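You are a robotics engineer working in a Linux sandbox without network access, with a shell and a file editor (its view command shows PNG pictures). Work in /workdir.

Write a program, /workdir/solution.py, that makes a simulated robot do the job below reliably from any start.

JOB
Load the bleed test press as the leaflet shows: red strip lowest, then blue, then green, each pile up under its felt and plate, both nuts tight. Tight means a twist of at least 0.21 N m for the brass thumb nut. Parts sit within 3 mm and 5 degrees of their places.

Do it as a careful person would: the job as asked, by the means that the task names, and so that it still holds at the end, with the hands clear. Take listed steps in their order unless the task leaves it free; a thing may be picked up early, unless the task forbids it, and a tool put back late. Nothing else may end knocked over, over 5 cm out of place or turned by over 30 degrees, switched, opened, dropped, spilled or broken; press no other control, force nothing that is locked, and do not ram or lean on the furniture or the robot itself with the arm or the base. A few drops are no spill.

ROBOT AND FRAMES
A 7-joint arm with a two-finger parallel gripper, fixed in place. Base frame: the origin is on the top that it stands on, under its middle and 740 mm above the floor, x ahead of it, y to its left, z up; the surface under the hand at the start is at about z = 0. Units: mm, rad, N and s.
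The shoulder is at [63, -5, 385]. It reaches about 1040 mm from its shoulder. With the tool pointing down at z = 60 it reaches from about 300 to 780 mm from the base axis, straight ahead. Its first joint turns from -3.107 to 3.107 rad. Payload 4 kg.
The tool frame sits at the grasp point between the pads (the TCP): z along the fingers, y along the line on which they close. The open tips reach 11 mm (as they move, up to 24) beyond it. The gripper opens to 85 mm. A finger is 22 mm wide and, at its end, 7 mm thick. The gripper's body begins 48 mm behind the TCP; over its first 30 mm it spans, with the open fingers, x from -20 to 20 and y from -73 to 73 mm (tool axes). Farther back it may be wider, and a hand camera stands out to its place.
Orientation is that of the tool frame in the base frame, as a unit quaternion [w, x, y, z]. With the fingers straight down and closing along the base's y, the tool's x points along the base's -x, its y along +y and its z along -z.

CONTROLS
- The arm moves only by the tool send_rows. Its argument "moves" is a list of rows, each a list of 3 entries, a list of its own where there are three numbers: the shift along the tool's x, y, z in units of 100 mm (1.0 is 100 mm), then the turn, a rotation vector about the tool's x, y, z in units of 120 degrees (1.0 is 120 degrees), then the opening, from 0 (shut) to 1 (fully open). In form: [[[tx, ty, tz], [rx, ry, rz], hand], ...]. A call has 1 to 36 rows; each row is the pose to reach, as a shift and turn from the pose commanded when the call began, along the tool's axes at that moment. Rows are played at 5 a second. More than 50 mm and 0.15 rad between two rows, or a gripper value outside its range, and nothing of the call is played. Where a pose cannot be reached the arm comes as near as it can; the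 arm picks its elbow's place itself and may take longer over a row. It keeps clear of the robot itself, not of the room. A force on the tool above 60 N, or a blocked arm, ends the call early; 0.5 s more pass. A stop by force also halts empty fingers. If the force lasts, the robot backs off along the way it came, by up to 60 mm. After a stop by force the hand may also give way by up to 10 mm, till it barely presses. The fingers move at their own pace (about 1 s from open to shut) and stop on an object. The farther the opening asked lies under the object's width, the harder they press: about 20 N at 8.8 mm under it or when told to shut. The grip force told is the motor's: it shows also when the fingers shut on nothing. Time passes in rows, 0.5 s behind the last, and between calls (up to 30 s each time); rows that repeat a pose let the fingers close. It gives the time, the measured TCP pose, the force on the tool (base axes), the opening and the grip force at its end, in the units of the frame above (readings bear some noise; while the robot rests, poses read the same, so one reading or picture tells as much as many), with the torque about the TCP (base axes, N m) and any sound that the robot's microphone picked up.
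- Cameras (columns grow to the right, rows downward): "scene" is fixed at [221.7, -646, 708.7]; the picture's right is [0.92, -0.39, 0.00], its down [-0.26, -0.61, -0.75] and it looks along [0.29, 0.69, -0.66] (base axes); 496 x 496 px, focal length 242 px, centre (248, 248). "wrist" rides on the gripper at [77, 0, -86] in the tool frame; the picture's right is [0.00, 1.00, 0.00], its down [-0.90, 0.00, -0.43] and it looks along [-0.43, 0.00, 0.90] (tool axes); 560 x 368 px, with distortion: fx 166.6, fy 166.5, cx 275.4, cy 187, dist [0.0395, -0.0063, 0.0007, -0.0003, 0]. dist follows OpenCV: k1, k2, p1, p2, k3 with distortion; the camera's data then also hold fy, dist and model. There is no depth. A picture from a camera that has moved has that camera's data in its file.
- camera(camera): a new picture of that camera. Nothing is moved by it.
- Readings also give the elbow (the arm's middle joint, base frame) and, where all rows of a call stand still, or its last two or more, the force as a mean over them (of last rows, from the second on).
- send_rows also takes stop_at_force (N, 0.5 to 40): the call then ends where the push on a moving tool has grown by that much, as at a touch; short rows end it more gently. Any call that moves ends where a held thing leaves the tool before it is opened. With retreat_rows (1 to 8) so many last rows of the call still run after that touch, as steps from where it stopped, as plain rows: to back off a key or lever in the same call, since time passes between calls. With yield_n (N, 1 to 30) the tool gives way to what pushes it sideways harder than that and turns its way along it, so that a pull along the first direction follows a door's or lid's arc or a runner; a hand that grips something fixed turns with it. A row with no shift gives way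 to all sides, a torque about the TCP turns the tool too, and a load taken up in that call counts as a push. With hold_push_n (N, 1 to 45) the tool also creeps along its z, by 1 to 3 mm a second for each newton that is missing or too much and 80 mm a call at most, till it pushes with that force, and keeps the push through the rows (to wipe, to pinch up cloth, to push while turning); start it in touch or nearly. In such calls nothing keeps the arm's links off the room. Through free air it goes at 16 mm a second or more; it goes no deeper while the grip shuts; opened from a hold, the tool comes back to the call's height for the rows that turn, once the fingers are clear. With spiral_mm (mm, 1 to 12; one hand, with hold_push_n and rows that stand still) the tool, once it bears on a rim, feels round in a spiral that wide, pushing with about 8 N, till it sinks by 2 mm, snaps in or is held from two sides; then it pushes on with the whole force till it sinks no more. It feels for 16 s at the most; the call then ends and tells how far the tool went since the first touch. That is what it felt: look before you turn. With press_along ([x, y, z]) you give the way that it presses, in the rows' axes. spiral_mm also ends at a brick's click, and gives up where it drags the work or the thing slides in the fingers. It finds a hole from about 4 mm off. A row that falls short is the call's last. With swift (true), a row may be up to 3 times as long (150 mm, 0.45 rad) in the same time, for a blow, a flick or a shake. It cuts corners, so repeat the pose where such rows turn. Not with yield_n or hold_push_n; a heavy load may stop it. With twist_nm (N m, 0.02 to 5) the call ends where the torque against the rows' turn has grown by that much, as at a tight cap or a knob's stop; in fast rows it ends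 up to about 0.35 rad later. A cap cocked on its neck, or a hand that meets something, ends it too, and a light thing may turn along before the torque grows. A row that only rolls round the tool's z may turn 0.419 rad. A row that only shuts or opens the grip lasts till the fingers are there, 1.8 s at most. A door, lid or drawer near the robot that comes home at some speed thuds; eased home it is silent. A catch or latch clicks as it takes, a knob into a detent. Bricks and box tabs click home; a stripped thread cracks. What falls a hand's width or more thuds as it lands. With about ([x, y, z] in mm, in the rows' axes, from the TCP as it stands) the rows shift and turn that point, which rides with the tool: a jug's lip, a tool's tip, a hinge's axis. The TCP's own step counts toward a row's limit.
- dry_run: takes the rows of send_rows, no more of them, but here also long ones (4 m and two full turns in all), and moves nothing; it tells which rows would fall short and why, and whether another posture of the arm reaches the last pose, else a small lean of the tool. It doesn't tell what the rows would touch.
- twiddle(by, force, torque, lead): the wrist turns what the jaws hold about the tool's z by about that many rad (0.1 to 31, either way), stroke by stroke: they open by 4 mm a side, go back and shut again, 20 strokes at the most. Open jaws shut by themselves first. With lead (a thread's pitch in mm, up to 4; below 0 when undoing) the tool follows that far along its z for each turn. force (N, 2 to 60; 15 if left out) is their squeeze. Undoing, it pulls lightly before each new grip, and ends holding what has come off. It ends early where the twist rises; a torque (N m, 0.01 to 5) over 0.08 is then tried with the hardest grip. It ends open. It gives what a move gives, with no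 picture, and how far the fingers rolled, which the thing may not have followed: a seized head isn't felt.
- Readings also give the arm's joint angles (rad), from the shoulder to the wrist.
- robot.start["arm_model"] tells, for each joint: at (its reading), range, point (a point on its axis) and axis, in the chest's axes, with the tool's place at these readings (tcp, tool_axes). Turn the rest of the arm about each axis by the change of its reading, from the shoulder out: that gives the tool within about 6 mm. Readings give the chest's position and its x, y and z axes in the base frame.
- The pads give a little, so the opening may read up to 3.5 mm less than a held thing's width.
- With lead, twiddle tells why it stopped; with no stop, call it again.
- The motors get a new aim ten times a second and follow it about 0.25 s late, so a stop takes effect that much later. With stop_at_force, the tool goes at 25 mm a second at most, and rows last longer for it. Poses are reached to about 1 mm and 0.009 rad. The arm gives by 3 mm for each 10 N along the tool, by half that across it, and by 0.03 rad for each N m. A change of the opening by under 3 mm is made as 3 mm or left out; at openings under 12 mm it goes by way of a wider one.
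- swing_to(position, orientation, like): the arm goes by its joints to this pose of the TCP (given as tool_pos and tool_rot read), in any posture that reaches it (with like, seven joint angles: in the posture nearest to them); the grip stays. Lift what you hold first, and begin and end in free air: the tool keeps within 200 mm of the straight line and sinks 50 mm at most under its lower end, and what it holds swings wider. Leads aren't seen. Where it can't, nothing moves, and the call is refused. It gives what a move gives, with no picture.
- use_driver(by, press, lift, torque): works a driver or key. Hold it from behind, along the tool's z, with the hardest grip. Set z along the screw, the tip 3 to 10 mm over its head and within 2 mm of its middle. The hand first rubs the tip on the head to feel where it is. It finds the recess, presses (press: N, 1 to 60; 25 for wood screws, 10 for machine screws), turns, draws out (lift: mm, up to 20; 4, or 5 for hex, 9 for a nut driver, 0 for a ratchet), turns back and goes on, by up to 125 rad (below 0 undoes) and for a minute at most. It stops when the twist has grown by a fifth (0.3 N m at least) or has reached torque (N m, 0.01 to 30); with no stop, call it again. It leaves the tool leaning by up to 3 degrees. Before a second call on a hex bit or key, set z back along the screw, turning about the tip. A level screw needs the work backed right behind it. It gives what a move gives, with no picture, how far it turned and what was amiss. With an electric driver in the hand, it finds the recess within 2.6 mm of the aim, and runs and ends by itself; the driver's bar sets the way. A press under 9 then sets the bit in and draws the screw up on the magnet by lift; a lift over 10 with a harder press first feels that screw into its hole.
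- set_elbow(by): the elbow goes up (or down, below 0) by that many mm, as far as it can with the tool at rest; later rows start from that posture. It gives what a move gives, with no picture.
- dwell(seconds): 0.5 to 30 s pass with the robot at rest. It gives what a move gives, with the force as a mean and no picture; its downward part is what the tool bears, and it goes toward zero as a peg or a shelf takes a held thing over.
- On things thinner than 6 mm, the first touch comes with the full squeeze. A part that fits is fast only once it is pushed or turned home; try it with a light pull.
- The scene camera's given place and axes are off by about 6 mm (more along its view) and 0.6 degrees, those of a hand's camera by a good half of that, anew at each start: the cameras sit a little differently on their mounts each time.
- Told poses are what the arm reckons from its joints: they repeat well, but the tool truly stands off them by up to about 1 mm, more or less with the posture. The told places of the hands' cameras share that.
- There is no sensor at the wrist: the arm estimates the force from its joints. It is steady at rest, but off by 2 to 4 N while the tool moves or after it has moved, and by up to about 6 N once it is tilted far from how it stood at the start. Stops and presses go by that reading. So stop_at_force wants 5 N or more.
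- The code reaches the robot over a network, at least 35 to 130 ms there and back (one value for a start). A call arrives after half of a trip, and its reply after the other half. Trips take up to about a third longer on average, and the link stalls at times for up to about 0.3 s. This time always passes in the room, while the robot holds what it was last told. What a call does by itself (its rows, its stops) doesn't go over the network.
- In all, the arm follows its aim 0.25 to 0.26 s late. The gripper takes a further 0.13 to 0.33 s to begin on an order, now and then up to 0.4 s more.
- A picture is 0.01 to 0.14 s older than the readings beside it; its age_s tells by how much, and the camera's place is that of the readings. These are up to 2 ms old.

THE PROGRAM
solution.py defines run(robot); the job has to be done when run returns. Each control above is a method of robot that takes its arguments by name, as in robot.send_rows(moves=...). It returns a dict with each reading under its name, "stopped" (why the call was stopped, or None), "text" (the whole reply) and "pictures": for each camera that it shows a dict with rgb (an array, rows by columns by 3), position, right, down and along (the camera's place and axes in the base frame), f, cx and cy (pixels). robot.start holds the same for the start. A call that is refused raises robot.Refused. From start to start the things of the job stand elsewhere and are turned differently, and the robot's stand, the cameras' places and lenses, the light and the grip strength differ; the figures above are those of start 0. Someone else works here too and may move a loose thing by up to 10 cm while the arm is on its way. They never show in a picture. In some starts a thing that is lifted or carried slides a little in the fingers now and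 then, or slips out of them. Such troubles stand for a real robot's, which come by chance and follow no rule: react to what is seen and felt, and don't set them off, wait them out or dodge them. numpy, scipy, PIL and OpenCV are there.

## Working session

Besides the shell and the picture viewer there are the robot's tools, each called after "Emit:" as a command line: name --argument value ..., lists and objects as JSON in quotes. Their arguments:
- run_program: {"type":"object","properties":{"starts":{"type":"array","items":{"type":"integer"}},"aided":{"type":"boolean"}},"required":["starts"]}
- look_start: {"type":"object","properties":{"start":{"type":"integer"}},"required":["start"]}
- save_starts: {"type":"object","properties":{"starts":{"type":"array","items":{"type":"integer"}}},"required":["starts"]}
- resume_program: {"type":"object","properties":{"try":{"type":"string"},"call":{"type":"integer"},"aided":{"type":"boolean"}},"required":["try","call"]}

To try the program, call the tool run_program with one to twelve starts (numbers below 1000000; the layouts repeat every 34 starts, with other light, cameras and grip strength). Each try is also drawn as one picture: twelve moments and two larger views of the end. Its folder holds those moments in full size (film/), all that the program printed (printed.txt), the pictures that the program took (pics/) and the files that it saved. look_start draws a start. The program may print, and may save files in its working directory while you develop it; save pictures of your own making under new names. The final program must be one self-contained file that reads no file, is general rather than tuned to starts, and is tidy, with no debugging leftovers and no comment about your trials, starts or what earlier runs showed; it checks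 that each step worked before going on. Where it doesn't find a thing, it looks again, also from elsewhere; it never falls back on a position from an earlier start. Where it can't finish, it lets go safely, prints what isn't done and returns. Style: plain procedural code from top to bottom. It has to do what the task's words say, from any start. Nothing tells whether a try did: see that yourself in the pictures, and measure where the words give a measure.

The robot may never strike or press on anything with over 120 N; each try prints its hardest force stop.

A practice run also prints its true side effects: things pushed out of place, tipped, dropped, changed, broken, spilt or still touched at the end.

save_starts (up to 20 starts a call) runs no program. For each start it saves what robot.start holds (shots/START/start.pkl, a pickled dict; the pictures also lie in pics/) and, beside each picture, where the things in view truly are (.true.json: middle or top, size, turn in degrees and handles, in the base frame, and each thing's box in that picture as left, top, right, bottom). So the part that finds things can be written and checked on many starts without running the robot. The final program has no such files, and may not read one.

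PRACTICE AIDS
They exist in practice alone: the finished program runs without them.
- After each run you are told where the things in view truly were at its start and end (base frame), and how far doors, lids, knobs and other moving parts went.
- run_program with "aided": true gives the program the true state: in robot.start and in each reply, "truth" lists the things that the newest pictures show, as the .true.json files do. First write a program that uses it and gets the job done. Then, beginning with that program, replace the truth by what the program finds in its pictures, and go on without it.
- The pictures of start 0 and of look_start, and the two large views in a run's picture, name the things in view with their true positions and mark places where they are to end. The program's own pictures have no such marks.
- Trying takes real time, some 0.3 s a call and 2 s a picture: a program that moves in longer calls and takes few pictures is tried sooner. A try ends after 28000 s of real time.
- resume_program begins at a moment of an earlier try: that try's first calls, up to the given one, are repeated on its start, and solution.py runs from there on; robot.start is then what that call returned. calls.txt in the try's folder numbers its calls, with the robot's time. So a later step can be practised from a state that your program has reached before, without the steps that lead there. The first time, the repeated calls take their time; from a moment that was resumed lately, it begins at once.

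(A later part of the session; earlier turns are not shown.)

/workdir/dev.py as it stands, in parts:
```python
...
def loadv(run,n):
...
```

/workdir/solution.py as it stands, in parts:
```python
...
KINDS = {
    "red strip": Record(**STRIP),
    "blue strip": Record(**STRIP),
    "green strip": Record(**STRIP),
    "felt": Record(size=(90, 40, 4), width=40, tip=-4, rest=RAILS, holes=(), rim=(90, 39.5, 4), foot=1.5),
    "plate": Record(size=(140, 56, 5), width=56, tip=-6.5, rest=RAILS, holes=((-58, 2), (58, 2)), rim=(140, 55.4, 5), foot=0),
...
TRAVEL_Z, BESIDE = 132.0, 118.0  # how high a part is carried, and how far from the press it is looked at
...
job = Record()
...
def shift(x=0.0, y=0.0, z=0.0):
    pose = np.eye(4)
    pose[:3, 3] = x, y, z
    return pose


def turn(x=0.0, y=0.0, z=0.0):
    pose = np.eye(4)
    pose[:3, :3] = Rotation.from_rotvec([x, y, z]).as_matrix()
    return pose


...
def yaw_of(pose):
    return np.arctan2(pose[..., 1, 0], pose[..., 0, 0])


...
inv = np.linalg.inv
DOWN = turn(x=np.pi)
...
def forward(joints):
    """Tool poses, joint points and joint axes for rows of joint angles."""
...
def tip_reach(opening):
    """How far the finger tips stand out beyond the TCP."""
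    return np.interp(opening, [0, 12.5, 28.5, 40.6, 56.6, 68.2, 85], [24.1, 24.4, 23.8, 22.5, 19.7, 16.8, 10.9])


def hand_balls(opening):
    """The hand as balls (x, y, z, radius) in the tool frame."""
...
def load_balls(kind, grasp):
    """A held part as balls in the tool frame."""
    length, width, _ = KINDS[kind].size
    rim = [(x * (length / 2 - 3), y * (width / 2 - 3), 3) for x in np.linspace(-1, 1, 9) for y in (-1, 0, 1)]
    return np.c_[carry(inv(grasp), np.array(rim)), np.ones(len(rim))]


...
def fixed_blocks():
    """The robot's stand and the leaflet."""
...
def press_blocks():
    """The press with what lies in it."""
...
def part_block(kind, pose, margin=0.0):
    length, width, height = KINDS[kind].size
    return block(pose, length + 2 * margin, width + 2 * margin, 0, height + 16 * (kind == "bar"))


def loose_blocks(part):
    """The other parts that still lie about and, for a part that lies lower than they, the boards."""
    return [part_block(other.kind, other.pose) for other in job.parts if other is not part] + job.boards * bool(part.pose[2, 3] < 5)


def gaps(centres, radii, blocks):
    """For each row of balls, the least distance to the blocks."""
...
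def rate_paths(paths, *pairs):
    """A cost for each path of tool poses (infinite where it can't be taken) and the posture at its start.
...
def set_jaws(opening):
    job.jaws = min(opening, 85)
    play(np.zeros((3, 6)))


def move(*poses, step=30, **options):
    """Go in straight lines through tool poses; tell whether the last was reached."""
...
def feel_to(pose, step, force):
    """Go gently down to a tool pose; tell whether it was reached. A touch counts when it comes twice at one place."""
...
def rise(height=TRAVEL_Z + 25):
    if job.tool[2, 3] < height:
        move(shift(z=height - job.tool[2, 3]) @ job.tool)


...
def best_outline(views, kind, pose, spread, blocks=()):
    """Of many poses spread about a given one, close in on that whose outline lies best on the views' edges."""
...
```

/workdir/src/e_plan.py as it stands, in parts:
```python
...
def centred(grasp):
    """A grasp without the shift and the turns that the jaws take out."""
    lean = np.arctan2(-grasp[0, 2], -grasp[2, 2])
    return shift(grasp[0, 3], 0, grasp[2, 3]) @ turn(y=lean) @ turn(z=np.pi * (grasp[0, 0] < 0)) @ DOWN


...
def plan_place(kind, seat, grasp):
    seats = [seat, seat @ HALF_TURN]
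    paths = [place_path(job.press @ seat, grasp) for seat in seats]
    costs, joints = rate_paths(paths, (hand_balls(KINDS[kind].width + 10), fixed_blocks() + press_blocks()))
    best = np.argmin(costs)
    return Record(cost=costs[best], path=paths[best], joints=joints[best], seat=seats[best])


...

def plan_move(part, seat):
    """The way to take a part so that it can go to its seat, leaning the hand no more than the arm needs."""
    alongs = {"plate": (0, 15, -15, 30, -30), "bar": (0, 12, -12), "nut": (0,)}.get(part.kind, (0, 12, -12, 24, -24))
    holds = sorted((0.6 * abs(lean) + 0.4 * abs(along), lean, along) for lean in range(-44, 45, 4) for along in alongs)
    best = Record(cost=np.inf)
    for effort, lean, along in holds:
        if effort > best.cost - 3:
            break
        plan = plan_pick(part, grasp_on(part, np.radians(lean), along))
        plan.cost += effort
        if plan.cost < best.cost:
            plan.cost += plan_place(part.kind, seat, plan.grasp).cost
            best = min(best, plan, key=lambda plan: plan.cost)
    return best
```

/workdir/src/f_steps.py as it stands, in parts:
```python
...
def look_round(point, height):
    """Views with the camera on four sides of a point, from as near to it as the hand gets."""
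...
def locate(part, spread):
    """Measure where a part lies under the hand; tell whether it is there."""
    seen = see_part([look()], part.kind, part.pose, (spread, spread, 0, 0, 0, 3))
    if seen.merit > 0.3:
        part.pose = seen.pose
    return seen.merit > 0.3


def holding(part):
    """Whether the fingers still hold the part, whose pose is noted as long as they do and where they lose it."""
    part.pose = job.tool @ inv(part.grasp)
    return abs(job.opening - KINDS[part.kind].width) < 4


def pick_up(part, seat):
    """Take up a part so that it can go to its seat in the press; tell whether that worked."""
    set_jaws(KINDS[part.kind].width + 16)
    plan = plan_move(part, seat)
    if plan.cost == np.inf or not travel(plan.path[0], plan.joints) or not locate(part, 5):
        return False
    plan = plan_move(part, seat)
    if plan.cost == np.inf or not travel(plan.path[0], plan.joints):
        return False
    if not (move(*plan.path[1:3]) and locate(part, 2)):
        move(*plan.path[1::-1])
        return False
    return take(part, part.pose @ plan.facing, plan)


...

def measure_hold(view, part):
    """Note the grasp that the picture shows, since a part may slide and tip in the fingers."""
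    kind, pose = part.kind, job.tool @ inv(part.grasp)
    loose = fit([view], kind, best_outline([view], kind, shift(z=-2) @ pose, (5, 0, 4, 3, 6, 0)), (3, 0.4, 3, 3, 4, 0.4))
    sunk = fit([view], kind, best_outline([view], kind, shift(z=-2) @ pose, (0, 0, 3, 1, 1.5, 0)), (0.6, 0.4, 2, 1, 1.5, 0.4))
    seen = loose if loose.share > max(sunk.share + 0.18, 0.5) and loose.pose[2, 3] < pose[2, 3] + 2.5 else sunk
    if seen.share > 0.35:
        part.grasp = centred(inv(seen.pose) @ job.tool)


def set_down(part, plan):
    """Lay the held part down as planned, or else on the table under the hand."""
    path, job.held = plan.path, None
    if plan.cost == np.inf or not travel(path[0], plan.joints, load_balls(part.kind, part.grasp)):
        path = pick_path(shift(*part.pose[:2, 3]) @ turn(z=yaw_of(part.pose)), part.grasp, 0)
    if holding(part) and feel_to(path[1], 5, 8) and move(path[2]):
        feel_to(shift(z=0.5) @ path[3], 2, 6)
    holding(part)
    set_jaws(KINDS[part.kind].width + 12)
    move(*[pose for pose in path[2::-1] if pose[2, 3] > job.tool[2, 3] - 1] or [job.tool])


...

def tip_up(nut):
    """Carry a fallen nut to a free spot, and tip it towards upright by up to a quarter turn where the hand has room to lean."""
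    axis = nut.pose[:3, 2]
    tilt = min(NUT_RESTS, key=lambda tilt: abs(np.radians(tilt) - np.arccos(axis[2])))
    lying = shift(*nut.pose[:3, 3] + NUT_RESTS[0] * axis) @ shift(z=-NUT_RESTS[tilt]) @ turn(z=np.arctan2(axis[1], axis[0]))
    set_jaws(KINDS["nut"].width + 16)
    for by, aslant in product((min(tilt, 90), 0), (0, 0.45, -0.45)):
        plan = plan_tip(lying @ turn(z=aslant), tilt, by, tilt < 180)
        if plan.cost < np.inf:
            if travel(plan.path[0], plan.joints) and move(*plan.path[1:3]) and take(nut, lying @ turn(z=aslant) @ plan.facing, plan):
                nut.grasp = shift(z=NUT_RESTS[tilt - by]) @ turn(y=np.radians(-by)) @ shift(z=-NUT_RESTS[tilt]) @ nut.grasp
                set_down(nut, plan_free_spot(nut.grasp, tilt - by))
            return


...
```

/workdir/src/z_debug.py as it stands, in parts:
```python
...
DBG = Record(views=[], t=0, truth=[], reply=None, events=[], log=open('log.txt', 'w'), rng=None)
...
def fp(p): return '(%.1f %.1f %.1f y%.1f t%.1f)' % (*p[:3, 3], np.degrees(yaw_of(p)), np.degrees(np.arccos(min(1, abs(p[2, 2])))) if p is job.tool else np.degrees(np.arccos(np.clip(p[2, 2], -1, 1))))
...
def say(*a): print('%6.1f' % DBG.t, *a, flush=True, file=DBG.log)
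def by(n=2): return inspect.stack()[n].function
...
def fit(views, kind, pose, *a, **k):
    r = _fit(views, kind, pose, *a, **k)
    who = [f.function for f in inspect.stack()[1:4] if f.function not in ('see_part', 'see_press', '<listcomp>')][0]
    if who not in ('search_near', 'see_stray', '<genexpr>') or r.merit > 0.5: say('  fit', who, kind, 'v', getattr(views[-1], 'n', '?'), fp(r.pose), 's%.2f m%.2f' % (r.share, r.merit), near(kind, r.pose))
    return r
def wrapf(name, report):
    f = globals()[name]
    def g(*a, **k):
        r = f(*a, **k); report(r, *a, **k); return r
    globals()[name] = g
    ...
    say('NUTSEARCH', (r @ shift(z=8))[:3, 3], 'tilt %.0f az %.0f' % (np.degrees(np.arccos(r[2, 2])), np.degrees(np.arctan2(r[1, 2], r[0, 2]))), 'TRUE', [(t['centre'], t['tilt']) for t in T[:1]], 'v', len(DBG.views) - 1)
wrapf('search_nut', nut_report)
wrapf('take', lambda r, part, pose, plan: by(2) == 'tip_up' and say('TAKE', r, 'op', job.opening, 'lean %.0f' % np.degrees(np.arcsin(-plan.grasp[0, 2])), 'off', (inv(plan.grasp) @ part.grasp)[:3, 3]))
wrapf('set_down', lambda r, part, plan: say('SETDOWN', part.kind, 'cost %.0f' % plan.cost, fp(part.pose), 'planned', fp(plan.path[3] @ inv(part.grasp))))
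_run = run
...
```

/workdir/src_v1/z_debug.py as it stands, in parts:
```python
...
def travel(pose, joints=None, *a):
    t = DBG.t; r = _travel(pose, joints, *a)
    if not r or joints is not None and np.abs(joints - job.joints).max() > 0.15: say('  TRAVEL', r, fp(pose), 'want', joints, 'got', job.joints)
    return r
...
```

```bash
cd /workdir && cp -r src src_v5 && python3 - <<'E'
p='src/f_steps.py'; s=open(p).read()
old=s[s.index("def measure_hold"):s.index("def set_down")]
new='''def measure_hold(view, part):
    """Note the grasp that the picture shows: a part may have stayed, sunk or tipped in the fingers, but not risen."""
    kind, pose, firm = part.kind, job.tool @ inv(part.grasp), (0.6, 0.4, 2, 1, 1.5, 0.4)
    stayed = fit([view], kind, pose, firm)
    sunk = fit([view], kind, best_outline([view], kind, shift(z=-2) @ pose, (0, 0, 3, 1, 1.5, 0)), firm)
    tipped = fit([view], kind, best_outline([view], kind, shift(z=-2) @ pose, (5, 0, 4, 3, 6, 0)), (3, 0.4, 3, 3, 4, 0.4))
    best = 0.35
    for seen, doubt in ((stayed, 0), (sunk, 0), (tipped, 0.18)):
        if seen.share - doubt > best and seen.pose[2, 3] < pose[2, 3] + 2.5:
            best, part.grasp = seen.share - doubt, centred(inv(seen.pose) @ job.tool)


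'''
s=s.replace(old,new)
s=s.replace('''    set_jaws(KINDS[part.kind].width + 16)
    plan = plan_move(part, seat)
    if plan.cost == np.inf or not travel(plan.path[0], plan.joints) or not locate(part, 5):
        return False
''','''    set_jaws(KINDS[part.kind].width + 16)
    plan = plan_move(part, seat)
    if plan.cost == np.inf:
        drag_free(part)
        return False
    if not travel(plan.path[0], plan.joints) or not locate(part, 5):
        return False
''')
s=s.replace('''def tip_up(nut):''','''def drag_free(part):
    """Press the shut fingers on a part that they can't get round, and draw it out into the open."""
    plan = plan_drag(part)
    set_jaws(0)
    if plan.cost < np.inf and travel(plan.path[0], plan.joints) and feel_to(plan.path[1], 5, 8):
        move(shift(z=-14) @ plan.path[1], step=1.5, stop_at_force=5)
        move(plan.way @ job.tool, step=2.5, hold_push_n=8)
        part.pose = plan.way @ part.pose


def tip_up(nut):''')
open(p,'w').write(s)
p='src/e_plan.py'; s=open(p).read()
s=s.replace('''def plan_move(part, seat):''','''def plan_drag(part):
    """The way onto a part's top, and the shift that leaves the part with the most room on the table."""
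    blocks = fixed_blocks() + press_blocks() + loose_blocks(part)
    rim = load_balls(part.kind, inv(shift(*part.pose[:2, 3]) @ turn(z=yaw_of(part.pose))))[:, :3]
    ways = [turn(z=angle)[:3, 0] for angle in np.radians(range(0, 360, 15))]
    room = [np.minimum(gaps(rim + np.outer([10, 30, 60], way)[:, None], 0, blocks + job.boards), 30).sum() for way in ways]
    way = shift(*60 * ways[np.argmax(room)])
    top = shift(*(part.pose @ shift(z=2 * part_block(part.kind, part.pose)[1][2]))[:3, 3])
    overs = [top @ turn(z=angle) @ shift(z=11 + tip_reach(0)) @ DOWN for angle in np.radians(range(0, 360, 30))]
    paths = [[shift(z=TRAVEL_Z + 25 - over[2, 3]) @ over, over, shift(z=-8) @ over, way @ shift(z=-8) @ over] for over in overs]
    costs, joints = rate_paths(paths, (hand_balls(0), blocks))
    best = np.argmin(costs)
    return Record(cost=costs[best], path=paths[best], joints=joints[best], way=way)


def plan_move(part, seat):''')
open(p,'w').write(s)
p='src/z_debug.py'; s=open(p).read()
s=s.replace("wrapf('search_nut', nut_report)","wrapf('search_nut', nut_report)\nwrapf('plan_drag', lambda r, part: say('DRAGPLAN', part.kind, 'cost %.0f' % r.cost, r.way[:2, 3], fp(r.path[1])))\nwrapf('drag_free', lambda r, part: say('DRAGGED', fp(job.tool), DBG.reply['ft_force']))")
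s=s.replace("by(2) == 'tip_up'","by(3) == 'tip_up'")
open(p,'w').write(s)
E
cat > x3.py <<'E'

# ---- experiment: injected drops
P_DROP, KINDS_DROP = 0.55, ('red strip', 'blue strip', 'green strip', 'felt', 'plate', 'bar')
_put_in = put_in
def put_in(part, seat):
    if part.kind in KINDS_DROP and not getattr(part, 'dropped', False) and DBG.rng.random() < P_DROP:
        part.dropped = True
        plan = plan_place(part.kind, seat, part.grasp); load = load_balls(part.kind, part.grasp)
        phase, u = DBG.rng.choice(['swing', 'cross', 'cross', 'cross', 'down']), DBG.rng.random()
        if phase == 'swing':
            q = job.joints + u * (plan.joints - job.joints); p = forward(q[None])[0][0]
            p[2, 3] = max(p[2, 3], plan.path[0][2, 3]); travel(p, q, load)
        else:
            travel(plan.path[0], plan.joints, load)
            if phase == 'cross': move(shift(*u * (plan.path[1][:3, 3] - plan.path[0][:3, 3])) @ plan.path[0])
            else:
                move(plan.path[1]); move(shift(z=-u * (18 if KINDS[part.kind].holes else 110 - job.level)) @ plan.path[1])
        if holding(part):
            jaws = job.jaws; set_jaws(KINDS[part.kind].width + 10); rise(); set_jaws(jaws); say('DROP', part.kind, phase, 'u %.2f' % u, fp(part.pose))
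            DBG.events.append('[%s %s %.2f]' % (part.kind, phase, u))
        return False
    return _put_in(part, seat)
def fasten_nuts(): look_round(job.centre, 175)
E
cat > t35.py <<'E'
from dev import *
v=loadv((27,32),47)
part=Record(kind='green strip',pose=shift(430.3,197.8,11.3)@turn(x=np.radians(38)))
r=plan_drag(part); print(r.cost,r.way[:3,3],[p[:3,3] for p in r.path],np.degrees(yaw_of(r.path[1])))
E
python3 t35.py; ./build.sh && cat x3.py >> solution.py
```

```text
0.22358115296554631 [ -0. -60.   0.] [array([430.3 , 191.03, 157.  ]), array([430.3 , 191.03,  55.07]), array([430.3 , 191.03,  47.07]), array([430.3 , 131.03,  47.07])] 0.0
1413 solution.py
```

Emit:
run_program --starts '[34,36,38,40,42,44,46,48,50,52,54,66]' --aided true

```text
start 34: the program ran to its end; ended at 887 s after 355 calls; force stops 0; side effects: none; picture: runs/028_start34/film.png
truly, at the start (base frame, mm): red carpet strip middle [624.0, 146.0, 23.0], turned -11.0 degrees; white felt pad middle [731.0, 46.0, 19.0], turned -11.0 degrees; clear press plate middle [220.0, 160.0, 20.0], turned 21.0 degrees; blue carpet strip middle [639.0, 223.0, 23.0], turned -11.0 degrees; white felt pad middle [746.0, 123.0, 19.0], turned -11.0 degrees; clear press plate middle [188.0, 244.0, 20.0], turned 21.0 degrees; green carpet strip middle [610.0, 70.0, 23.0], turned -11.0 degrees; white felt pad middle [761.0, 200.0, 19.0], turned -11.0 degrees; clear press plate middle [156.0, 328.0, 20.0], turned 21.0 degrees; blue pressure bar middle [398.0, 330.0, 13.0], turned -9.0 degrees; brass thumb nut middle [350.0, 113.0, 8.0], turned 126.0 degrees; brass thumb nut middle [351.0, -50.0, 8.0], turned 64.0 degrees; leaflet middle [473.0, 505.0, 133.0], turned 3.0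 degrees; bleed test press middle [430.0, 200.0, 55.0], turned 0.0 degrees; plate board middle [188.0, 244.0, 9.0], turned 21.0 degrees
truly, at the end (base frame, mm): red carpet strip middle [430.0, 199.0, 24.0], turned 0.0 degrees; white felt pad middle [430.0, 97.0, 2.0], turned 1.0 degrees; clear press plate middle [220.0, 160.0, 20.0], turned 21.0 degrees; blue carpet strip middle [639.0, 223.0, 23.0], turned -11.0 degrees; white felt pad middle [746.0, 123.0, 19.0], turned -11.0 degrees; clear press plate middle [188.0, 244.0, 20.0], turned 21.0 degrees; green carpet strip middle [610.0, 70.0, 23.0], turned -11.0 degrees; white felt pad middle [761.0, 200.0, 19.0], turned -11.0 degrees; clear press plate middle [156.0, 328.0, 20.0], turned 21.0 degrees; blue pressure bar middle [398.0, 330.0, 13.0], turned -9.0 degrees; brass thumb nut middle [350.0, 113.0, 8.0], turned 126.0 degrees; brass thumb nut middle [351.0, -50.0, 8.0], turned 64.0 degrees; bleed test press middle [430.0, 200.0, 55.0], turned 0.0 degrees; plate board middle [188.0, 244.0, 9.0], turned 21.0 degrees; leaflet middle [473.0, 505.0, 133.0], turned 3.0 degrees; specimen board middle [685.0, 135.0, 9.0], turned -11.0 degrees
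Not done: felt, plate, blue strip, felt, plate, green strip, felt, plate, bar, tightening the nuts. Reason: a felt could not be put in.
t=887 [felt cross 0.13] felt@171 felt@230 felt@299 felt@376 felt@426 felt@505 felt@564 felt@625 felt@678 felt@748 felt@826 felt@878

start 36: the program ran to its end; ended at 1755 s after 764 calls; force stops 0; side effects: none; picture: runs/028_start36/film.png
truly, at the start (base frame, mm): red carpet strip middle [631.0, 215.0, 23.0], turned -25.0 degrees; white felt pad middle [711.0, 93.0, 19.0], turned -25.0 degrees; clear press plate middle [176.0, 155.0, 20.0], turned -3.0 degrees; blue carpet strip middle [663.0, 286.0, 23.0], turned -25.0 degrees; white felt pad middle [743.0, 163.0, 19.0], turned -25.0 degrees; clear press plate middle [181.0, 245.0, 20.0], turned -3.0 degrees; green carpet strip middle [598.0, 144.0, 23.0], turned -25.0 degrees; white felt pad middle [776.0, 234.0, 19.0], turned -25.0 degrees; clear press plate middle [186.0, 335.0, 20.0], turned -3.0 degrees; blue pressure bar middle [423.0, 386.0, 13.0], turned 169.0 degrees; brass thumb nut middle [301.0, 238.0, 8.0], turned 87.0 degrees; brass thumb nut middle [346.0, 127.0, 8.0], turned 167.0 degrees; specimen board middle [687.0, 189.0, 9.0], turned -25.0 degrees; bleed test press middle [430.0, 250.0, 55.0], turned 0.0 degrees
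truly, at the end (base frame, mm): red carpet strip middle [430.0, 250.0, 23.0], turned 0.0 degrees; white felt pad middle [430.0, 249.0, 31.0], turned 0.0 degrees; clear press plate middle [176.0, 155.0, 20.0], turned -3.0 degrees; blue carpet strip middle [430.0, 250.0, 43.0], turned 0.0 degrees; white felt pad middle [430.0, 249.0, 51.0], turned 0.0 degrees; clear press plate middle [430.0, 249.0, 55.0], turned 180.0 degrees; green carpet strip middle [429.0, 250.0, 63.0], turned 0.0 degrees; white felt pad middle [429.0, 158.0, 2.0], turned -1.0 degrees; clear press plate middle [430.0, 250.0, 35.0], turned 0.0 degrees; blue pressure bar middle [423.0, 386.0, 13.0], turned 169.0 degrees; brass thumb nut middle [301.0, 238.0, 8.0], turned 87.0 degrees; brass thumb nut middle [346.0, 127.0, 8.0], turned 167.0 degrees; plate board middle [181.0, 245.0, 9.0], turned -3.0 degrees; bleed test press middle [430.0, 250.0, 55.0], turned 0.0 degrees; leaflet middle [347.0, 555.0, 133.0], turned 5.0 degrees
Not done: felt, plate, bar, tightening the nuts. Reason: a felt could not be put in.
t=1755 [red strip cross 0.20] red strip@149 [plate cross 0.00] plate@299 [blue strip cross 0.42] blue strip@419 blue strip@495 [felt down 0.86] felt@594 [plate swing 0.29] plate@675 green strip@789 [green strip cross 0.91] green strip@845 [felt cross 0.21] felt@958 felt@1041 felt@1099 felt@1174 felt@1255 felt@1332 felt@1410 felt@1482 felt@1554 felt@1631 felt@1696 felt@1748

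start 38: the program ran to its end; ended at 1332 s after 619 calls; force stops 0; side effects: none; picture: runs/028_start38/film.png
truly, at the start (base frame, mm): red carpet strip middle [220.0, 623.0, 23.0], turned 102.0 degrees; white felt pad middle [270.0, 761.0, 19.0], turned 102.0 degrees; clear press plate middle [328.0, 169.0, 20.0], turned 67.0 degrees; blue carpet strip middle [144.0, 607.0, 23.0], turned 102.0 degrees; white felt pad middle [194.0, 745.0, 19.0], turned 102.0 degrees; clear press plate middle [245.0, 203.0, 20.0], turned 67.0 degrees; green carpet strip middle [296.0, 640.0, 23.0], turned 102.0 degrees; white felt pad middle [118.0, 728.0, 19.0], turned 102.0 degrees; clear press plate middle [162.0, 238.0, 20.0], turned 67.0 degrees; blue pressure bar middle [34.0, 596.0, 13.0], turned -95.0 degrees; brass thumb nut middle [118.0, 367.0, 8.0], turned 177.0 degrees; brass thumb nut middle [104.0, 496.0, 8.0], turned -83.0 degrees; leaflet middle [-114.0, 471.0, 133.0], turned 92.0 degrees; bleed test press middle [200.0, 430.0, 55.0], turned 90.0 degrees
truly, at the end (base frame, mm): red carpet strip middle [200.0, 430.0, 23.0], turned 90.0 degrees; white felt pad middle [327.0, 430.0, 2.0], turned 89.0 degrees; clear press plate middle [200.0, 430.0, 35.0], turned 90.0 degrees; blue carpet strip middle [201.0, 429.0, 43.0], turned 90.0 degrees; white felt pad middle [201.0, 430.0, 51.0], turned 90.0 degrees; clear press plate middle [200.0, 430.0, 55.0], turned 90.0 degrees; green carpet strip middle [200.0, 429.0, 63.0], turned 90.0 degrees; white felt pad middle [200.0, 429.0, 31.0], turned 90.0 degrees; clear press plate middle [162.0, 238.0, 20.0], turned 67.0 degrees; blue pressure bar middle [34.0, 596.0, 13.0], turned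 -95.0 degrees; brass thumb nut middle [118.0, 367.0, 8.0], turned 177.0 degrees; brass thumb nut middle [104.0, 496.0, 8.0], turned -83.0 degrees; specimen board middle [207.0, 684.0, 9.0], turned 102.0 degrees; leaflet middle [-114.0, 471.0, 133.0], turned 92.0 degrees; bleed test press middle [200.0, 430.0, 55.0], turned 90.0 degrees
Not done: felt, plate, bar, tightening the nuts. Reason: a felt could not be put in.
t=1331 [plate cross 0.87] plate@202 plate@275 [blue strip cross 0.89] blue strip@388 [green strip cross 0.00] green strip@580 [felt cross 0.87] felt@673 felt@755 felt@789 felt@840 felt@912 felt@976 felt@1039 felt@1091 felt@1141 felt@1194 felt@1272 felt@1325

start 40: the program ran to its end; ended at 752 s after 306 calls; force stops 0; side effects: none; picture: runs/028_start40/film.png
truly, at the start (base frame, mm): red carpet strip middle [638.0, -66.0, 23.0], turned -9.0 degrees; white felt pad middle [748.0, -162.0, 19.0], turned -9.0 degrees; clear press plate middle [185.0, -236.0, 20.0], turned -6.0 degrees; blue carpet strip middle [650.0, 11.0, 23.0], turned -9.0 degrees; white felt pad middle [760.0, -85.0, 19.0], turned -9.0 degrees; clear press plate middle [194.0, -146.0, 20.0], turned -6.0 degrees; green carpet strip middle [626.0, -143.0, 23.0], turned -9.0 degrees; white felt pad middle [773.0, -8.0, 19.0], turned -9.0 degrees; clear press plate middle [204.0, -57.0, 20.0], turned -6.0 degrees; blue pressure bar middle [394.0, 25.0, 13.0], turned -14.0 degrees; brass thumb nut middle [578.0, -349.0, 8.0], turned 74.0 degrees; brass thumb nut middle [422.0, -340.0, 8.0], turned -156.0 degrees; bleed test press middle [430.0, -100.0, 55.0], turned 0.0 degrees; specimen board middle [699.0, -75.0, 9.0], turned -9.0 degrees; leaflet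 middle [464.0, 198.0, 133.0], turned -6.0 degrees; plate board middle [194.0, -146.0, 9.0], turned -6.0 degrees
truly, at the end (base frame, mm): red carpet strip middle [430.0, -99.0, 24.0], turned 0.0 degrees; white felt pad middle [748.0, -162.0, 19.0], turned -9.0 degrees; clear press plate middle [185.0, -236.0, 20.0], turned -6.0 degrees; blue carpet strip middle [650.0, 11.0, 23.0], turned -9.0 degrees; white felt pad middle [429.0, -158.0, 12.0], turned 0.0 degrees; clear press plate middle [194.0, -146.0, 20.0], turned -6.0 degrees; green carpet strip middle [626.0, -143.0, 23.0], turned -9.0 degrees; white felt pad middle [773.0, -8.0, 19.0], turned -9.0 degrees; clear press plate middle [204.0, -57.0, 20.0], turned -6.0 degrees; blue pressure bar middle [394.0, 25.0, 13.0], turned -14.0 degrees; brass thumb nut middle [578.0, -349.0, 8.0], turned 74.0 degrees; brass thumb nut middle [422.0, -340.0, 8.0], turned -156.0 degrees; bleed test press middle [430.0, -100.0, 55.0], turned 0.0 degrees; specimen board middle [699.0, -75.0, 9.0], turned -9.0 degrees; leaflet middle [464.0, 198.0, 133.0], turned -6.0 degrees; plate board middle [194.0, -146.0, 9.0], turned -6.0 degrees
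Not done: felt, plate, blue strip, felt, plate, green strip, felt, plate, bar, tightening the nuts. Reason: a felt could not be put in.
t=751 [felt cross 0.51] felt@181 felt@226 felt@278 felt@329 felt@379 felt@430 felt@482 felt@534 felt@586 felt@640 felt@691 felt@743

start 42: the program ran to its end; ended at 1289 s after 601 calls; force stops 0; side effects: none; picture: runs/028_start42/film.png
truly, at the start (base frame, mm): red carpet strip middle [306.0, 340.0, 23.0], turned -154.0 degrees; white felt pad middle [160.0, 357.0, 19.0], turned -154.0 degrees; clear press plate middle [778.0, 425.0, 20.0], turned 160.0 degrees; blue carpet strip middle [340.0, 270.0, 23.0], turned -154.0 degrees; white felt pad middle [194.0, 286.0, 19.0], turned -154.0 degrees; clear press plate middle [747.0, 340.0, 20.0], turned 160.0 degrees; green carpet strip middle [272.0, 411.0, 23.0], turned -154.0 degrees; white felt pad middle [228.0, 216.0, 19.0], turned -154.0 degrees; clear press plate middle [715.0, 256.0, 20.0], turned 160.0 degrees; blue pressure bar middle [509.0, 106.0, 13.0], turned 153.0 degrees; brass thumb nut middle [573.0, 481.0, 8.0], turned -44.0 degrees; brass thumb nut middle [465.0, 413.0, 8.0], turned 176.0 degrees; bleed test press middle [520.0, 250.0, 55.0], turned 180.0 degrees; leaflet middle [563.0, -66.0, 133.0], turned 179.0 degrees; specimen board middle [250.0, 313.0, 9.0], turned -154.0 degrees
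truly, at the end (base frame, mm): red carpet strip middle [519.0, 250.0, 23.0], turned 180.0 degrees; white felt pad middle [545.0, 360.0, 2.0], turned 179.0 degrees; blue carpet strip middle [520.0, 249.0, 43.0], turned 180.0 degrees; white felt pad middle [520.0, 250.0, 31.0], turned 180.0 degrees; clear press plate middle [747.0, 340.0, 20.0], turned 160.0 degrees; green carpet strip middle [272.0, 411.0, 23.0], turned -154.0 degrees; white felt pad middle [228.0, 216.0, 19.0], turned -154.0 degrees; clear press plate middle [519.0, 251.0, 35.0], turned -180.0 degrees; blue pressure bar middle [509.0, 106.0, 13.0], turned 153.0 degrees; brass thumb nut middle [573.0, 481.0, 8.0], turned -44.0 degrees; brass thumb nut middle [465.0, 413.0, 8.0], turned 176.0 degrees; strip holder middle [322.0, 810.0, 33.0], turned 90.0 degrees; strip holder middle [264.0, 810.0, 33.0], turned 90.0 degrees; strip holder middle [206.0, 810.0, 33.0], turned 90.0 degrees; specimen board middle [250.0, 313.0, 9.0], turned -154.0 degrees; blue fade strip middle [322.0, 915.0, 56.0], turned 90.0 degrees
Not done: felt, plate, green strip, felt, plate, bar, tightening the nuts. Reason: a felt could not be put in.
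t=1288 [felt cross 0.26] felt@173 [plate cross 0.23] plate@285 [felt cross 0.84] felt@419 felt@482 felt@558 felt@656 felt@729 felt@795 felt@874 felt@944 felt@1015 felt@1147 felt@1219 felt@1283

start 44: the program ran to its end; ended at 1265 s after 578 calls; force stops 0; side effects: none; picture: runs/028_start44/film.png
truly, at the start (base frame, mm): red carpet strip middle [589.0, 131.0, 23.0], turned 27.0 degrees; white felt pad middle [735.0, 119.0, 19.0], turned 27.0 degrees; clear press plate middle [173.0, 142.0, 20.0], turned -3.0 degrees; blue carpet strip middle [553.0, 200.0, 23.0], turned 27.0 degrees; white felt pad middle [699.0, 188.0, 19.0], turned 27.0 degrees; clear press plate middle [178.0, 232.0, 20.0], turned -3.0 degrees; green carpet strip middle [625.0, 61.0, 23.0], turned 27.0 degrees; white felt pad middle [663.0, 257.0, 19.0], turned 27.0 degrees; clear press plate middle [183.0, 322.0, 20.0], turned -3.0 degrees; blue pressure bar middle [346.0, 312.0, 13.0], turned -17.0 degrees; brass thumb nut middle [341.0, 103.0, 8.0], turned 107.0 degrees; brass thumb nut middle [245.0, 67.0, 8.0], turned -95.0 degrees; bleed test press middle [380.0, 200.0, 55.0], turned 0.0 degrees; leaflet middle [302.0, 499.0, 133.0], turned -1.0 degrees; plate board middle [178.0, 232.0, 9.0], turned -3.0 degrees; specimen board middle [644.0, 159.0, 9.0], turned 27.0 degrees
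truly, at the end (base frame, mm): red carpet strip middle [379.0, 199.0, 23.0], turned -1.0 degrees; white felt pad middle [432.0, 105.0, 2.0], turned -10.0 degrees; clear press plate middle [173.0, 142.0, 20.0], turned -3.0 degrees; blue carpet strip middle [380.0, 200.0, 43.0], turned 0.0 degrees; white felt pad middle [379.0, 200.0, 51.0], turned 0.0 degrees; clear press plate middle [380.0, 200.0, 55.0], turned 0.0 degrees; green carpet strip middle [380.0, 200.0, 63.0], turned 0.0 degrees; white felt pad middle [380.0, 199.0, 31.0], turned 1.0 degrees; clear press plate middle [379.0, 200.0, 35.0], turned 0.0 degrees; blue pressure bar middle [346.0, 312.0, 13.0], turned -17.0 degrees; brass thumb nut middle [339.0, 101.0, 8.0], turned 102.0 degrees; brass thumb nut middle [245.0, 67.0, 8.0], turned -95.0 degrees; bleed test press middle [380.0, 200.0, 55.0], turned 0.0 degrees; specimen board middle [644.0, 159.0, 9.0], turned 27.0 degrees; plate board middle [178.0, 232.0, 9.0], turned -3.0 degrees; leaflet middle [302.0, 499.0, 133.0], turned -1.0 degrees
Not done: felt, plate, bar, tightening the nuts. Reason: a felt could not be put in.
t=1265 [red strip down 0.18] red strip@122 [felt down 0.42] felt@182 [felt cross 0.31] felt@446 felt@524 felt@602 felt@677 felt@756 felt@822 felt@899 felt@971 felt@1042 felt@1112 felt@1184 felt@1258

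start 46: the program ran to its end; ended at 1039 s after 546 calls; force stops 0; side effects: none; picture: runs/028_start46/film.png
truly, at the start (base frame, mm): red carpet strip middle [46.0, -396.0, 23.0], turned 144.0 degrees; white felt pad middle [-9.0, -261.0, 19.0], turned 144.0 degrees; clear press plate middle [433.0, -615.0, 20.0], turned 152.0 degrees; blue carpet strip middle [1.0, -460.0, 23.0], turned 144.0 degrees; white felt pad middle [-54.0, -324.0, 19.0], turned 144.0 degrees; clear press plate middle [390.0, -695.0, 20.0], turned 152.0 degrees; green carpet strip middle [92.0, -333.0, 23.0], turned 144.0 degrees; white felt pad middle [-100.0, -387.0, 19.0], turned 144.0 degrees; clear press plate middle [348.0, -774.0, 20.0], turned 152.0 degrees; blue pressure bar middle [108.0, -646.0, 13.0], turned 143.0 degrees; brass thumb nut middle [239.0, -299.0, 8.0], turned -73.0 degrees; brass thumb nut middle [263.0, -417.0, 8.0], turned 68.0 degrees; leaflet middle [-57.0, -723.0, 133.0], turned 135.0 degrees; specimen board middle [-4.0, -360.0, 9.0], turned 144.0 degrees; bleed test press middle [191.0, -544.0, 55.0], turned 135.0 degrees
truly, at the end (base frame, mm): red carpet strip middle [191.0, -543.0, 23.0], turned 135.0 degrees; white felt pad middle [-9.0, -261.0, 19.0], turned 144.0 degrees; clear press plate middle [191.0, -544.0, 35.0], turned 135.0 degrees; blue carpet strip middle [192.0, -545.0, 43.0], turned 135.0 degrees; white felt pad middle [191.0, -544.0, 31.0], turned 135.0 degrees; clear press plate middle [390.0, -695.0, 20.0], turned 152.0 degrees; green carpet strip middle [92.0, -333.0, 23.0], turned 144.0 degrees; white felt pad middle [-2.0, -413.0, 10.0], turned 145.0 degrees; clear press plate middle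 [348.0, -774.0, 20.0], turned 152.0 degrees; blue pressure bar middle [108.0, -646.0, 13.0], turned 143.0 degrees; brass thumb nut middle [239.0, -299.0, 8.0], turned -73.0 degrees; brass thumb nut middle [263.0, -417.0, 8.0], turned 68.0 degrees; specimen board middle [-4.0, -360.0, 9.0], turned 144.0 degrees; bleed test press middle [191.0, -544.0, 55.0], turned 135.0 degrees; leaflet middle [-57.0, -723.0, 133.0], turned 135.0 degrees
Not done: felt, plate, green strip, felt, plate, bar, tightening the nuts. Reason: a felt could not be put in.
t=1039 [felt swing 0.24] felt@171 [felt swing 0.32] felt@354 felt@410 felt@472 felt@533 felt@598 felt@659 felt@721 felt@783 felt@847 felt@908 felt@970 felt@1033

start 48: the program ran to its end; ended at 1862 s after 850 calls; force stops 0; side effects: none; picture: runs/028_start48/film.png
truly, at the start (base frame, mm): red carpet strip middle [595.0, 223.0, 23.0], turned 2.0 degrees; white felt pad middle [723.0, 150.0, 19.0], turned 2.0 degrees; clear press plate middle [189.0, 122.0, 20.0], turned 6.0 degrees; blue carpet strip middle [592.0, 301.0, 23.0], turned 2.0 degrees; white felt pad middle [719.0, 228.0, 19.0], turned 2.0 degrees; clear press plate middle [179.0, 211.0, 20.0], turned 6.0 degrees; green carpet strip middle [599.0, 145.0, 23.0], turned 2.0 degrees; white felt pad middle [716.0, 306.0, 19.0], turned 2.0 degrees; clear press plate middle [169.0, 300.0, 20.0], turned 6.0 degrees; blue pressure bar middle [550.0, -11.0, 13.0], turned -150.0 degrees; brass thumb nut middle [344.0, -19.0, 8.0], turned -3.0 degrees; brass thumb nut middle [408.0, 39.0, 8.0], turned -8.0 degrees; strip holder middle [628.0, -360.0, 33.0], turned -90.0 degrees; strip holder middle [686.0, -360.0, 33.0], turned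 -90.0 degrees; blue fade strip middle [628.0, -465.0, 56.0], turned -90.0 degrees; strip holder middle [744.0, -360.0, 33.0], turned -90.0 degrees
truly, at the end (base frame, mm): red carpet strip middle [434.0, 222.0, 23.0], turned 15.0 degrees; white felt pad middle [435.0, 223.0, 31.0], turned 15.0 degrees; clear press plate middle [189.0, 122.0, 20.0], turned 6.0 degrees; blue carpet strip middle [435.0, 218.0, 43.0], turned 15.0 degrees; clear press plate middle [435.0, 220.0, 55.0], turned 16.0 degrees; green carpet strip middle [434.0, 221.0, 63.0], turned 16.0 degrees; white felt pad middle [456.0, 99.0, 2.0], turned -1.0 degrees; clear press plate middle [434.0, 220.0, 35.0], turned 16.0 degrees; blue pressure bar middle [550.0, -11.0, 13.0], turned -150.0 degrees; brass thumb nut middle [344.0, -19.0, 8.0], turned -3.0 degrees; brass thumb nut middle [408.0, 39.0, 8.0], turned -8.0 degrees; bleed test press middle [434.0, 220.0, 55.0], turned 16.0 degrees; leaflet middle [354.0, 458.0, 133.0], turned 0.0 degrees; specimen board middle [676.0, 226.0, 9.0], turned 3.0 degrees; plate board middle [179.0, 211.0, 9.0], turned 6.0 degrees
Not done: felt, plate, bar, tightening the nuts. Reason: a felt could not be put in.
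t=1861 [red strip down 0.76] red strip@126 [plate cross 0.92] plate@221 plate@287 [blue strip down 0.80] blue strip@392 [felt swing 0.71] felt@468 felt@539 felt@606 felt@698 [plate cross 0.45] plate@839 plate@913 [felt cross 0.41] felt@1065 felt@1134 felt@1208 felt@1264 felt@1342 felt@1408 felt@1521 felt@1632 felt@1684 felt@1753 felt@1802 felt@1854

start 50: the program ran to its end; ended at 1823 s after 857 calls; force stops 0; side effects: none; picture: runs/028_start50/film.png
truly, at the start (base frame, mm): red carpet strip middle [643.0, 238.0, 23.0], turned 0.0 degrees; white felt pad middle [766.0, 160.0, 19.0], turned 0.0 degrees; clear press plate middle [196.0, 93.0, 20.0], turned 2.0 degrees; blue carpet strip middle [643.0, 316.0, 23.0], turned 0.0 degrees; white felt pad middle [767.0, 238.0, 19.0], turned 0.0 degrees; clear press plate middle [192.0, 183.0, 20.0], turned 2.0 degrees; green carpet strip middle [642.0, 160.0, 23.0], turned 0.0 degrees; white felt pad middle [767.0, 316.0, 19.0], turned 0.0 degrees; clear press plate middle [189.0, 273.0, 20.0], turned 2.0 degrees; blue pressure bar middle [475.0, 303.0, 13.0], turned -3.0 degrees; brass thumb nut middle [435.0, 83.0, 8.0], turned -112.0 degrees; brass thumb nut middle [496.0, 37.0, 8.0], turned -166.0 degrees; leaflet middle [325.0, 482.0, 133.0], turned -8.0 degrees; plate board middle [192.0, 183.0, 9.0], turned 2.0 degrees; bleed test press middle [430.0, 200.0, 55.0], turned 0.0 degrees
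truly, at the end (base frame, mm): red carpet strip middle [430.0, 199.0, 23.0], turned 0.0 degrees; white felt pad middle [430.0, 200.0, 31.0], turned 0.0 degrees; clear press plate middle [503.0, 120.0, 3.0], turned -8.0 degrees; blue carpet strip middle [432.0, 204.0, 43.0], turned -5.0 degrees; white felt pad middle [430.0, 199.0, 51.0], turned 0.0 degrees; clear press plate middle [431.0, 200.0, 55.0], turned 0.0 degrees; green carpet strip middle [430.0, 199.0, 63.0], turned 0.0 degrees; white felt pad middle [378.0, 271.0, 8.0], turned -3.0 degrees; clear press plate middle [430.0, 200.0, 35.0], turned 0.0 degrees; blue pressure bar middle [427.0, 305.0, 13.0], turned -3.0 degrees; brass thumb nut middle [435.0, 82.0, 11.0], turned -119.0 degrees; brass thumb nut middle [496.0, 37.0, 8.0], turned -166.0 degrees; bleed test press middle [430.0, 199.0, 55.0], turned 0.0 degrees; leaflet middle [325.0, 482.0, 133.0], turned -8.0 degrees; plate board middle [192.0, 183.0, 9.0], turned 2.0 degrees; specimen board middle [705.0, 238.0, 9.0], turned 0.0 degrees
Not done: felt, plate, bar, tightening the nuts. Reason: a felt could not be put in.
t=1822 [red strip cross 0.96] red strip@123 [plate cross 0.56] plate@396 plate@465 plate@535 plate@603 felt@654 [green strip cross 0.00] green strip@805 [plate cross 0.89] plate@933 plate@994 plate@1068 felt@1123 felt@1177 felt@1231 felt@1288 felt@1340 felt@1396 felt@1452 felt@1506 felt@1559 felt@1665 felt@1743 felt@1815

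start 52: the program ran to its end; ended at 177 s after 81 calls; force stops 0; side effects: none; picture: runs/028_start52/film.png
truly, at the start (base frame, mm): red carpet strip middle [575.0, 324.0, 23.0], turned 27.0 degrees; white felt pad middle [721.0, 310.0, 19.0], turned 27.0 degrees; clear press plate middle [383.0, -88.0, 20.0], turned 38.0 degrees; blue carpet strip middle [540.0, 394.0, 23.0], turned 27.0 degrees; white felt pad middle [686.0, 380.0, 19.0], turned 27.0 degrees; clear press plate middle [327.0, -18.0, 20.0], turned 38.0 degrees; green carpet strip middle [610.0, 254.0, 23.0], turned 27.0 degrees; white felt pad middle [650.0, 449.0, 19.0], turned 27.0 degrees; clear press plate middle [272.0, 53.0, 20.0], turned 38.0 degrees; blue pressure bar middle [362.0, 253.0, 13.0], turned -120.0 degrees; brass thumb nut middle [735.0, 193.0, 8.0], turned 134.0 degrees; brass thumb nut middle [565.0, -22.0, 8.0], turned -73.0 degrees; plate board middle [327.0, -18.0, 9.0], turned 38.0 degrees; bleed test press middle [445.0, 163.0, 55.0], turned 45.0 degrees
truly, at the end (base frame, mm): red carpet strip middle [509.0, 101.0, 6.0], turned 49.0 degrees; white felt pad middle [721.0, 310.0, 19.0], turned 27.0 degrees; clear press plate middle [383.0, -88.0, 20.0], turned 38.0 degrees; blue carpet strip middle [540.0, 394.0, 23.0], turned 27.0 degrees; white felt pad middle [686.0, 380.0, 19.0], turned 27.0 degrees; clear press plate middle [327.0, -18.0, 20.0], turned 38.0 degrees; green carpet strip middle [610.0, 254.0, 23.0], turned 27.0 degrees; white felt pad middle [650.0, 449.0, 19.0], turned 27.0 degrees; clear press plate middle [272.0, 53.0, 20.0], turned 38.0 degrees; blue pressure bar middle [362.0, 253.0, 13.0], turned -120.0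 degrees; plate board middle [327.0, -18.0, 9.0], turned 38.0 degrees; bleed test press middle [445.0, 163.0, 55.0], turned 45.0 degrees
Not done: red strip, felt, plate, blue strip, felt, plate, green strip, felt, plate, bar, tightening the nuts. Reason: a red strip was not found.
t=176 [red strip cross 0.62]

start 54: the program ran to its end; ended at 1261 s after 570 calls; force stops 0; side effects: none; picture: runs/028_start54/film.png
truly, at the start (base frame, mm): red carpet strip middle [132.0, -642.0, 23.0], turned -114.0 degrees; white felt pad middle [10.0, -724.0, 19.0], turned -114.0 degrees; clear press plate middle [32.0, -250.0, 20.0], turned -86.0 degrees; blue carpet strip middle [203.0, -674.0, 23.0], turned -114.0 degrees; white felt pad middle [81.0, -756.0, 19.0], turned -114.0 degrees; clear press plate middle [122.0, -244.0, 20.0], turned -86.0 degrees; green carpet strip middle [61.0, -610.0, 23.0], turned -114.0 degrees; white felt pad middle [153.0, -788.0, 19.0], turned -114.0 degrees; clear press plate middle [212.0, -238.0, 20.0], turned -86.0 degrees; blue pressure bar middle [322.0, -452.0, 13.0], turned -75.0 degrees; brass thumb nut middle [103.0, -407.0, 8.0], turned -165.0 degrees; brass thumb nut middle [10.0, -487.0, 8.0], turned -175.0 degrees; strip holder middle [-360.0, -628.0, 33.0], turned -180.0 degrees; bleed test press middle [200.0, -430.0, 55.0], turned -90.0 degrees; plate board middle [122.0, -244.0, 9.0], turned -86.0 degrees; specimen board middle [107.0, -699.0, 9.0], turned -114.0 degrees
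truly, at the end (base frame, mm): red carpet strip middle [200.0, -430.0, 23.0], turned -90.0 degrees; white felt pad middle [201.0, -430.0, 31.0], turned -90.0 degrees; clear press plate middle [26.0, -249.0, 20.0], turned -87.0 degrees; blue carpet strip middle [200.0, -430.0, 43.0], turned -90.0 degrees; white felt pad middle [121.0, -476.0, 2.0], turned -99.0 degrees; clear press plate middle [115.0, -244.0, 20.0], turned -88.0 degrees; green carpet strip middle [61.0, -610.0, 23.0], turned -114.0 degrees; white felt pad middle [153.0, -788.0, 19.0], turned -114.0 degrees; clear press plate middle [200.0, -430.0, 35.0], turned -90.0 degrees; blue pressure bar middle [322.0, -452.0, 13.0], turned -75.0 degrees; brass thumb nut middle [100.0, -407.0, 8.0], turned -173.0 degrees; brass thumb nut middle [10.0, -487.0, 8.0], turned -175.0 degrees; bleed test press middle [200.0, -430.0, 55.0], turned -90.0 degrees; specimen board middle [107.0, -699.0, 9.0], turned -114.0 degrees; plate board middle [116.0, -244.0, 9.0], turned -87.0 degrees; leaflet middle [502.0, -465.0, 133.0], turned -94.0 degrees
Not done: felt, plate, green strip, felt, plate, bar, tightening the nuts. Reason: a felt could not be put in.
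t=1260 [plate swing 0.20] plate@214 [blue strip swing 0.03] blue strip@335 [felt cross 0.37] felt@446 felt@521 felt@602 felt@676 felt@747 felt@822 felt@895 felt@970 felt@1040 felt@1112 felt@1182 felt@1252

start 66: the program ran to its end; ended at 1355 s after 565 calls; force stops 0; side effects: none; picture: runs/028_start66/film.png
truly, at the start (base frame, mm): red carpet strip middle [638.0, 199.0, 23.0], turned 25.0 degrees; white felt pad middle [783.0, 180.0, 19.0], turned 25.0 degrees; clear press plate middle [199.0, 123.0, 20.0], turned -4.0 degrees; blue carpet strip middle [605.0, 270.0, 23.0], turned 25.0 degrees; white felt pad middle [750.0, 251.0, 19.0], turned 25.0 degrees; clear press plate middle [206.0, 213.0, 20.0], turned -4.0 degrees; green carpet strip middle [670.0, 128.0, 23.0], turned 25.0 degrees; white felt pad middle [718.0, 322.0, 19.0], turned 25.0 degrees; clear press plate middle [213.0, 303.0, 20.0], turned -4.0 degrees; blue pressure bar middle [387.0, 364.0, 13.0], turned -29.0 degrees; brass thumb nut middle [336.0, 119.0, 8.0], turned -62.0 degrees; brass thumb nut middle [411.0, 73.0, 8.0], turned -85.0 degrees; leaflet middle [382.0, 540.0, 133.0], turned -1.0 degrees; plate board middle [206.0, 213.0, 9.0], turned -4.0 degrees; bleed test press middle [430.0, 250.0, 55.0], turned 0.0 degrees
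truly, at the end (base frame, mm): red carpet strip middle [430.0, 250.0, 23.0], turned 0.0 degrees; white felt pad middle [429.0, 250.0, 31.0], turned 0.0 degrees; clear press plate middle [199.0, 123.0, 20.0], turned -4.0 degrees; blue carpet strip middle [429.0, 250.0, 43.0], turned 0.0 degrees; white felt pad middle [475.0, 150.0, 2.0], turned 0.0 degrees; clear press plate middle [431.0, 250.0, 55.0], turned 0.0 degrees; green carpet strip middle [429.0, 250.0, 63.0], turned 0.0 degrees; white felt pad middle [430.0, 250.0, 51.0], turned 0.0 degrees; clear press plate middle [430.0, 250.0, 35.0], turned 0.0 degrees; blue pressure bar middle [387.0, 364.0, 13.0], turned -29.0 degrees; brass thumb nut middle [336.0, 119.0, 8.0], turned -62.0 degrees; brass thumb nut middle [411.0, 73.0, 8.0], turned -85.0 degrees; leaflet middle [382.0, 540.0, 133.0], turned -1.0 degrees; bleed test press middle [430.0, 250.0, 55.0], turned 0.0 degrees; specimen board middle [694.0, 225.0, 9.0], turned 25.0 degrees; plate board middle [206.0, 213.0, 9.0], turned -4.0 degrees
Not done: felt, plate, bar, tightening the nuts. Reason: a felt could not be put in.
t=1354 [red strip cross 0.10] red strip@145 [blue strip swing 0.85] blue strip@338 [felt down 0.26] felt@433 [plate down 0.11] plate@498 [felt cross 0.38] felt@606 felt@687 felt@740 felt@820 felt@892 felt@943 felt@1015 felt@1095 felt@1149 felt@1217 felt@1270 felt@1346
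```

```bash
cd /workdir; awk '$1>125 && $1<440' runs/028_start34/log.txt | grep -v "survey_press\|SURVEY" | cut -c1-170 | awk '!/fit search_near/ || c[$1]++<1'
```

```text
 128.3   SOUND thud
 130.8 DROP felt cross u 0.13 (431.4 96.6 131.6 y0.2 t0.2)
 171.2 FOUND felt (338.8 173.7 17.0 y5.1 t0.0) err[-84.1 84.5 z17.0 y4.1] tilt 0
 171.2   fit see_top red strip v 20 (430.8 199.1 18.0 y-0.3 t0.0) s0.73 m0.73 err[0.8 -0.9 z-0.5 y-0.3] tilt 0
 180.4 PLAN felt cost 7 lean -0 along 0 side 0 (338.8 173.7 17.0 y5.1 t0.0)
 186.1   fit locate felt v 25 (338.6 188.0 17.0 y1.6 t0.0) s0.37 m0.37 err[-88.7 93.6 z17.0 y0.6] tilt 0
 186.1 PLAN felt cost 5 lean -0 along -12 side 0 (338.6 188.0 17.0 y1.6 t0.0)
 188.9   fit locate felt v 26 (338.7 188.2 17.0 y1.4 t0.0) s0.44 m0.08 err[-89.1 93.4 z17.0 y0.4] tilt 0
 190.6 PICK felt False op 56.3 grip 0.1 
 230.7   fit search_near felt v 34 (396.2 159.9 26.4 y-0.6 t20.3) s0.52 m0.52 err[-29.6 50.5 z26.3 y-1.6] tilt 0
 230.7 FOUND felt (395.9 162.0 29.0 y-3.1 t0.0) err[-37.6 63.0 z29.0 y-4.1] tilt 0
 239.4 PLAN felt cost 5 lean -0 along 12 side 0 (395.9 162.0 29.0 y-3.1 t0.0)
 245.2   fit locate felt v 35 (404.6 158.3 29.0 y-4.8 t0.0) s0.44 m0.44 err[-30.4 58.9 z29.0 y-5.8] tilt 0
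 245.2 PLAN felt cost 0 lean -0 along 0 side 0 (404.6 158.3 29.0 y-4.8 t0.0)
 247.6   fit locate felt v 36 (411.9 154.1 29.0 y0.1 t0.0) s0.44 m0.41 err[-18.0 57.1 z29.0 y-0.9] tilt 0
 259.1 PICK felt False op 56.3 grip 0.0 
 299.3 FOUND felt (544.0 124.5 28.9 y79.8 t54.7) err[48.5 -41.9 z28.1 y78.8] tilt 0
 299.3   fit see_top red strip v 40 (430.6 199.7 18.0 y-0.3 t0.0) s0.75 m0.75 err[0.6 -0.3 z-0.5 y-0.3] tilt 0
 309.4 PLAN felt NONE (544.0 124.5 28.9 y79.8 t54.7)
 309.4 DRAGPLAN felt cost 0 [-30. -52.] (547.2 123.9 66.3 y0.0 t180.0)
 333.2 DRAGGED (521.1 76.2 23.9 y0.3 t0.9) [2.8, 4.8, 8.3]
 333.2 PICK felt False op 0.0 grip 16.2 
 376.0   fit search_near felt v 52 (488.5 201.0 8.7 y91.7 t8.8) s0.60 m0.60 err[100.1 -60.9 z8.7 y-89.3] tilt 0
 376.0 FOUND felt (487.5 203.4 5.0 y89.9 t0.0) err[106.5 -57.3 z5.0 y88.9] tilt 0
 384.9 PLAN felt NONE (487.5 203.4 5.0 y89.9 t0.0)
 384.9 DRAGPLAN felt cost inf [58.  15.5] (487.5 203.4 44.1 y0.0 t180.0)
 390.1 DRAGGED (514.0 72.2 174.8 y-116.9 t0.1) [0.9, -0.6, -0.4]
 390.1 PICK felt False op 0.0 grip 12.0 
 426.1 FOUND felt (556.8 185.9 3.2 y82.9 t9.8) err[102.5 -114.9 z3.2 y81.9] tilt 0
 426.1   fit see_top red strip v 56 (430.9 199.7 18.0 y-0.3 t0.0) s0.73 m0.73 err[0.9 -0.3 z-0.5 y-0.3] tilt 0
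 436.0 PLAN felt NONE (556.8 185.9 3.2 y82.9 t9.8)
 436.0 DRAGPLAN felt cost 2 [ 0. 60.] (556.7 185.3 42.3 y30.0 t180.0)
```

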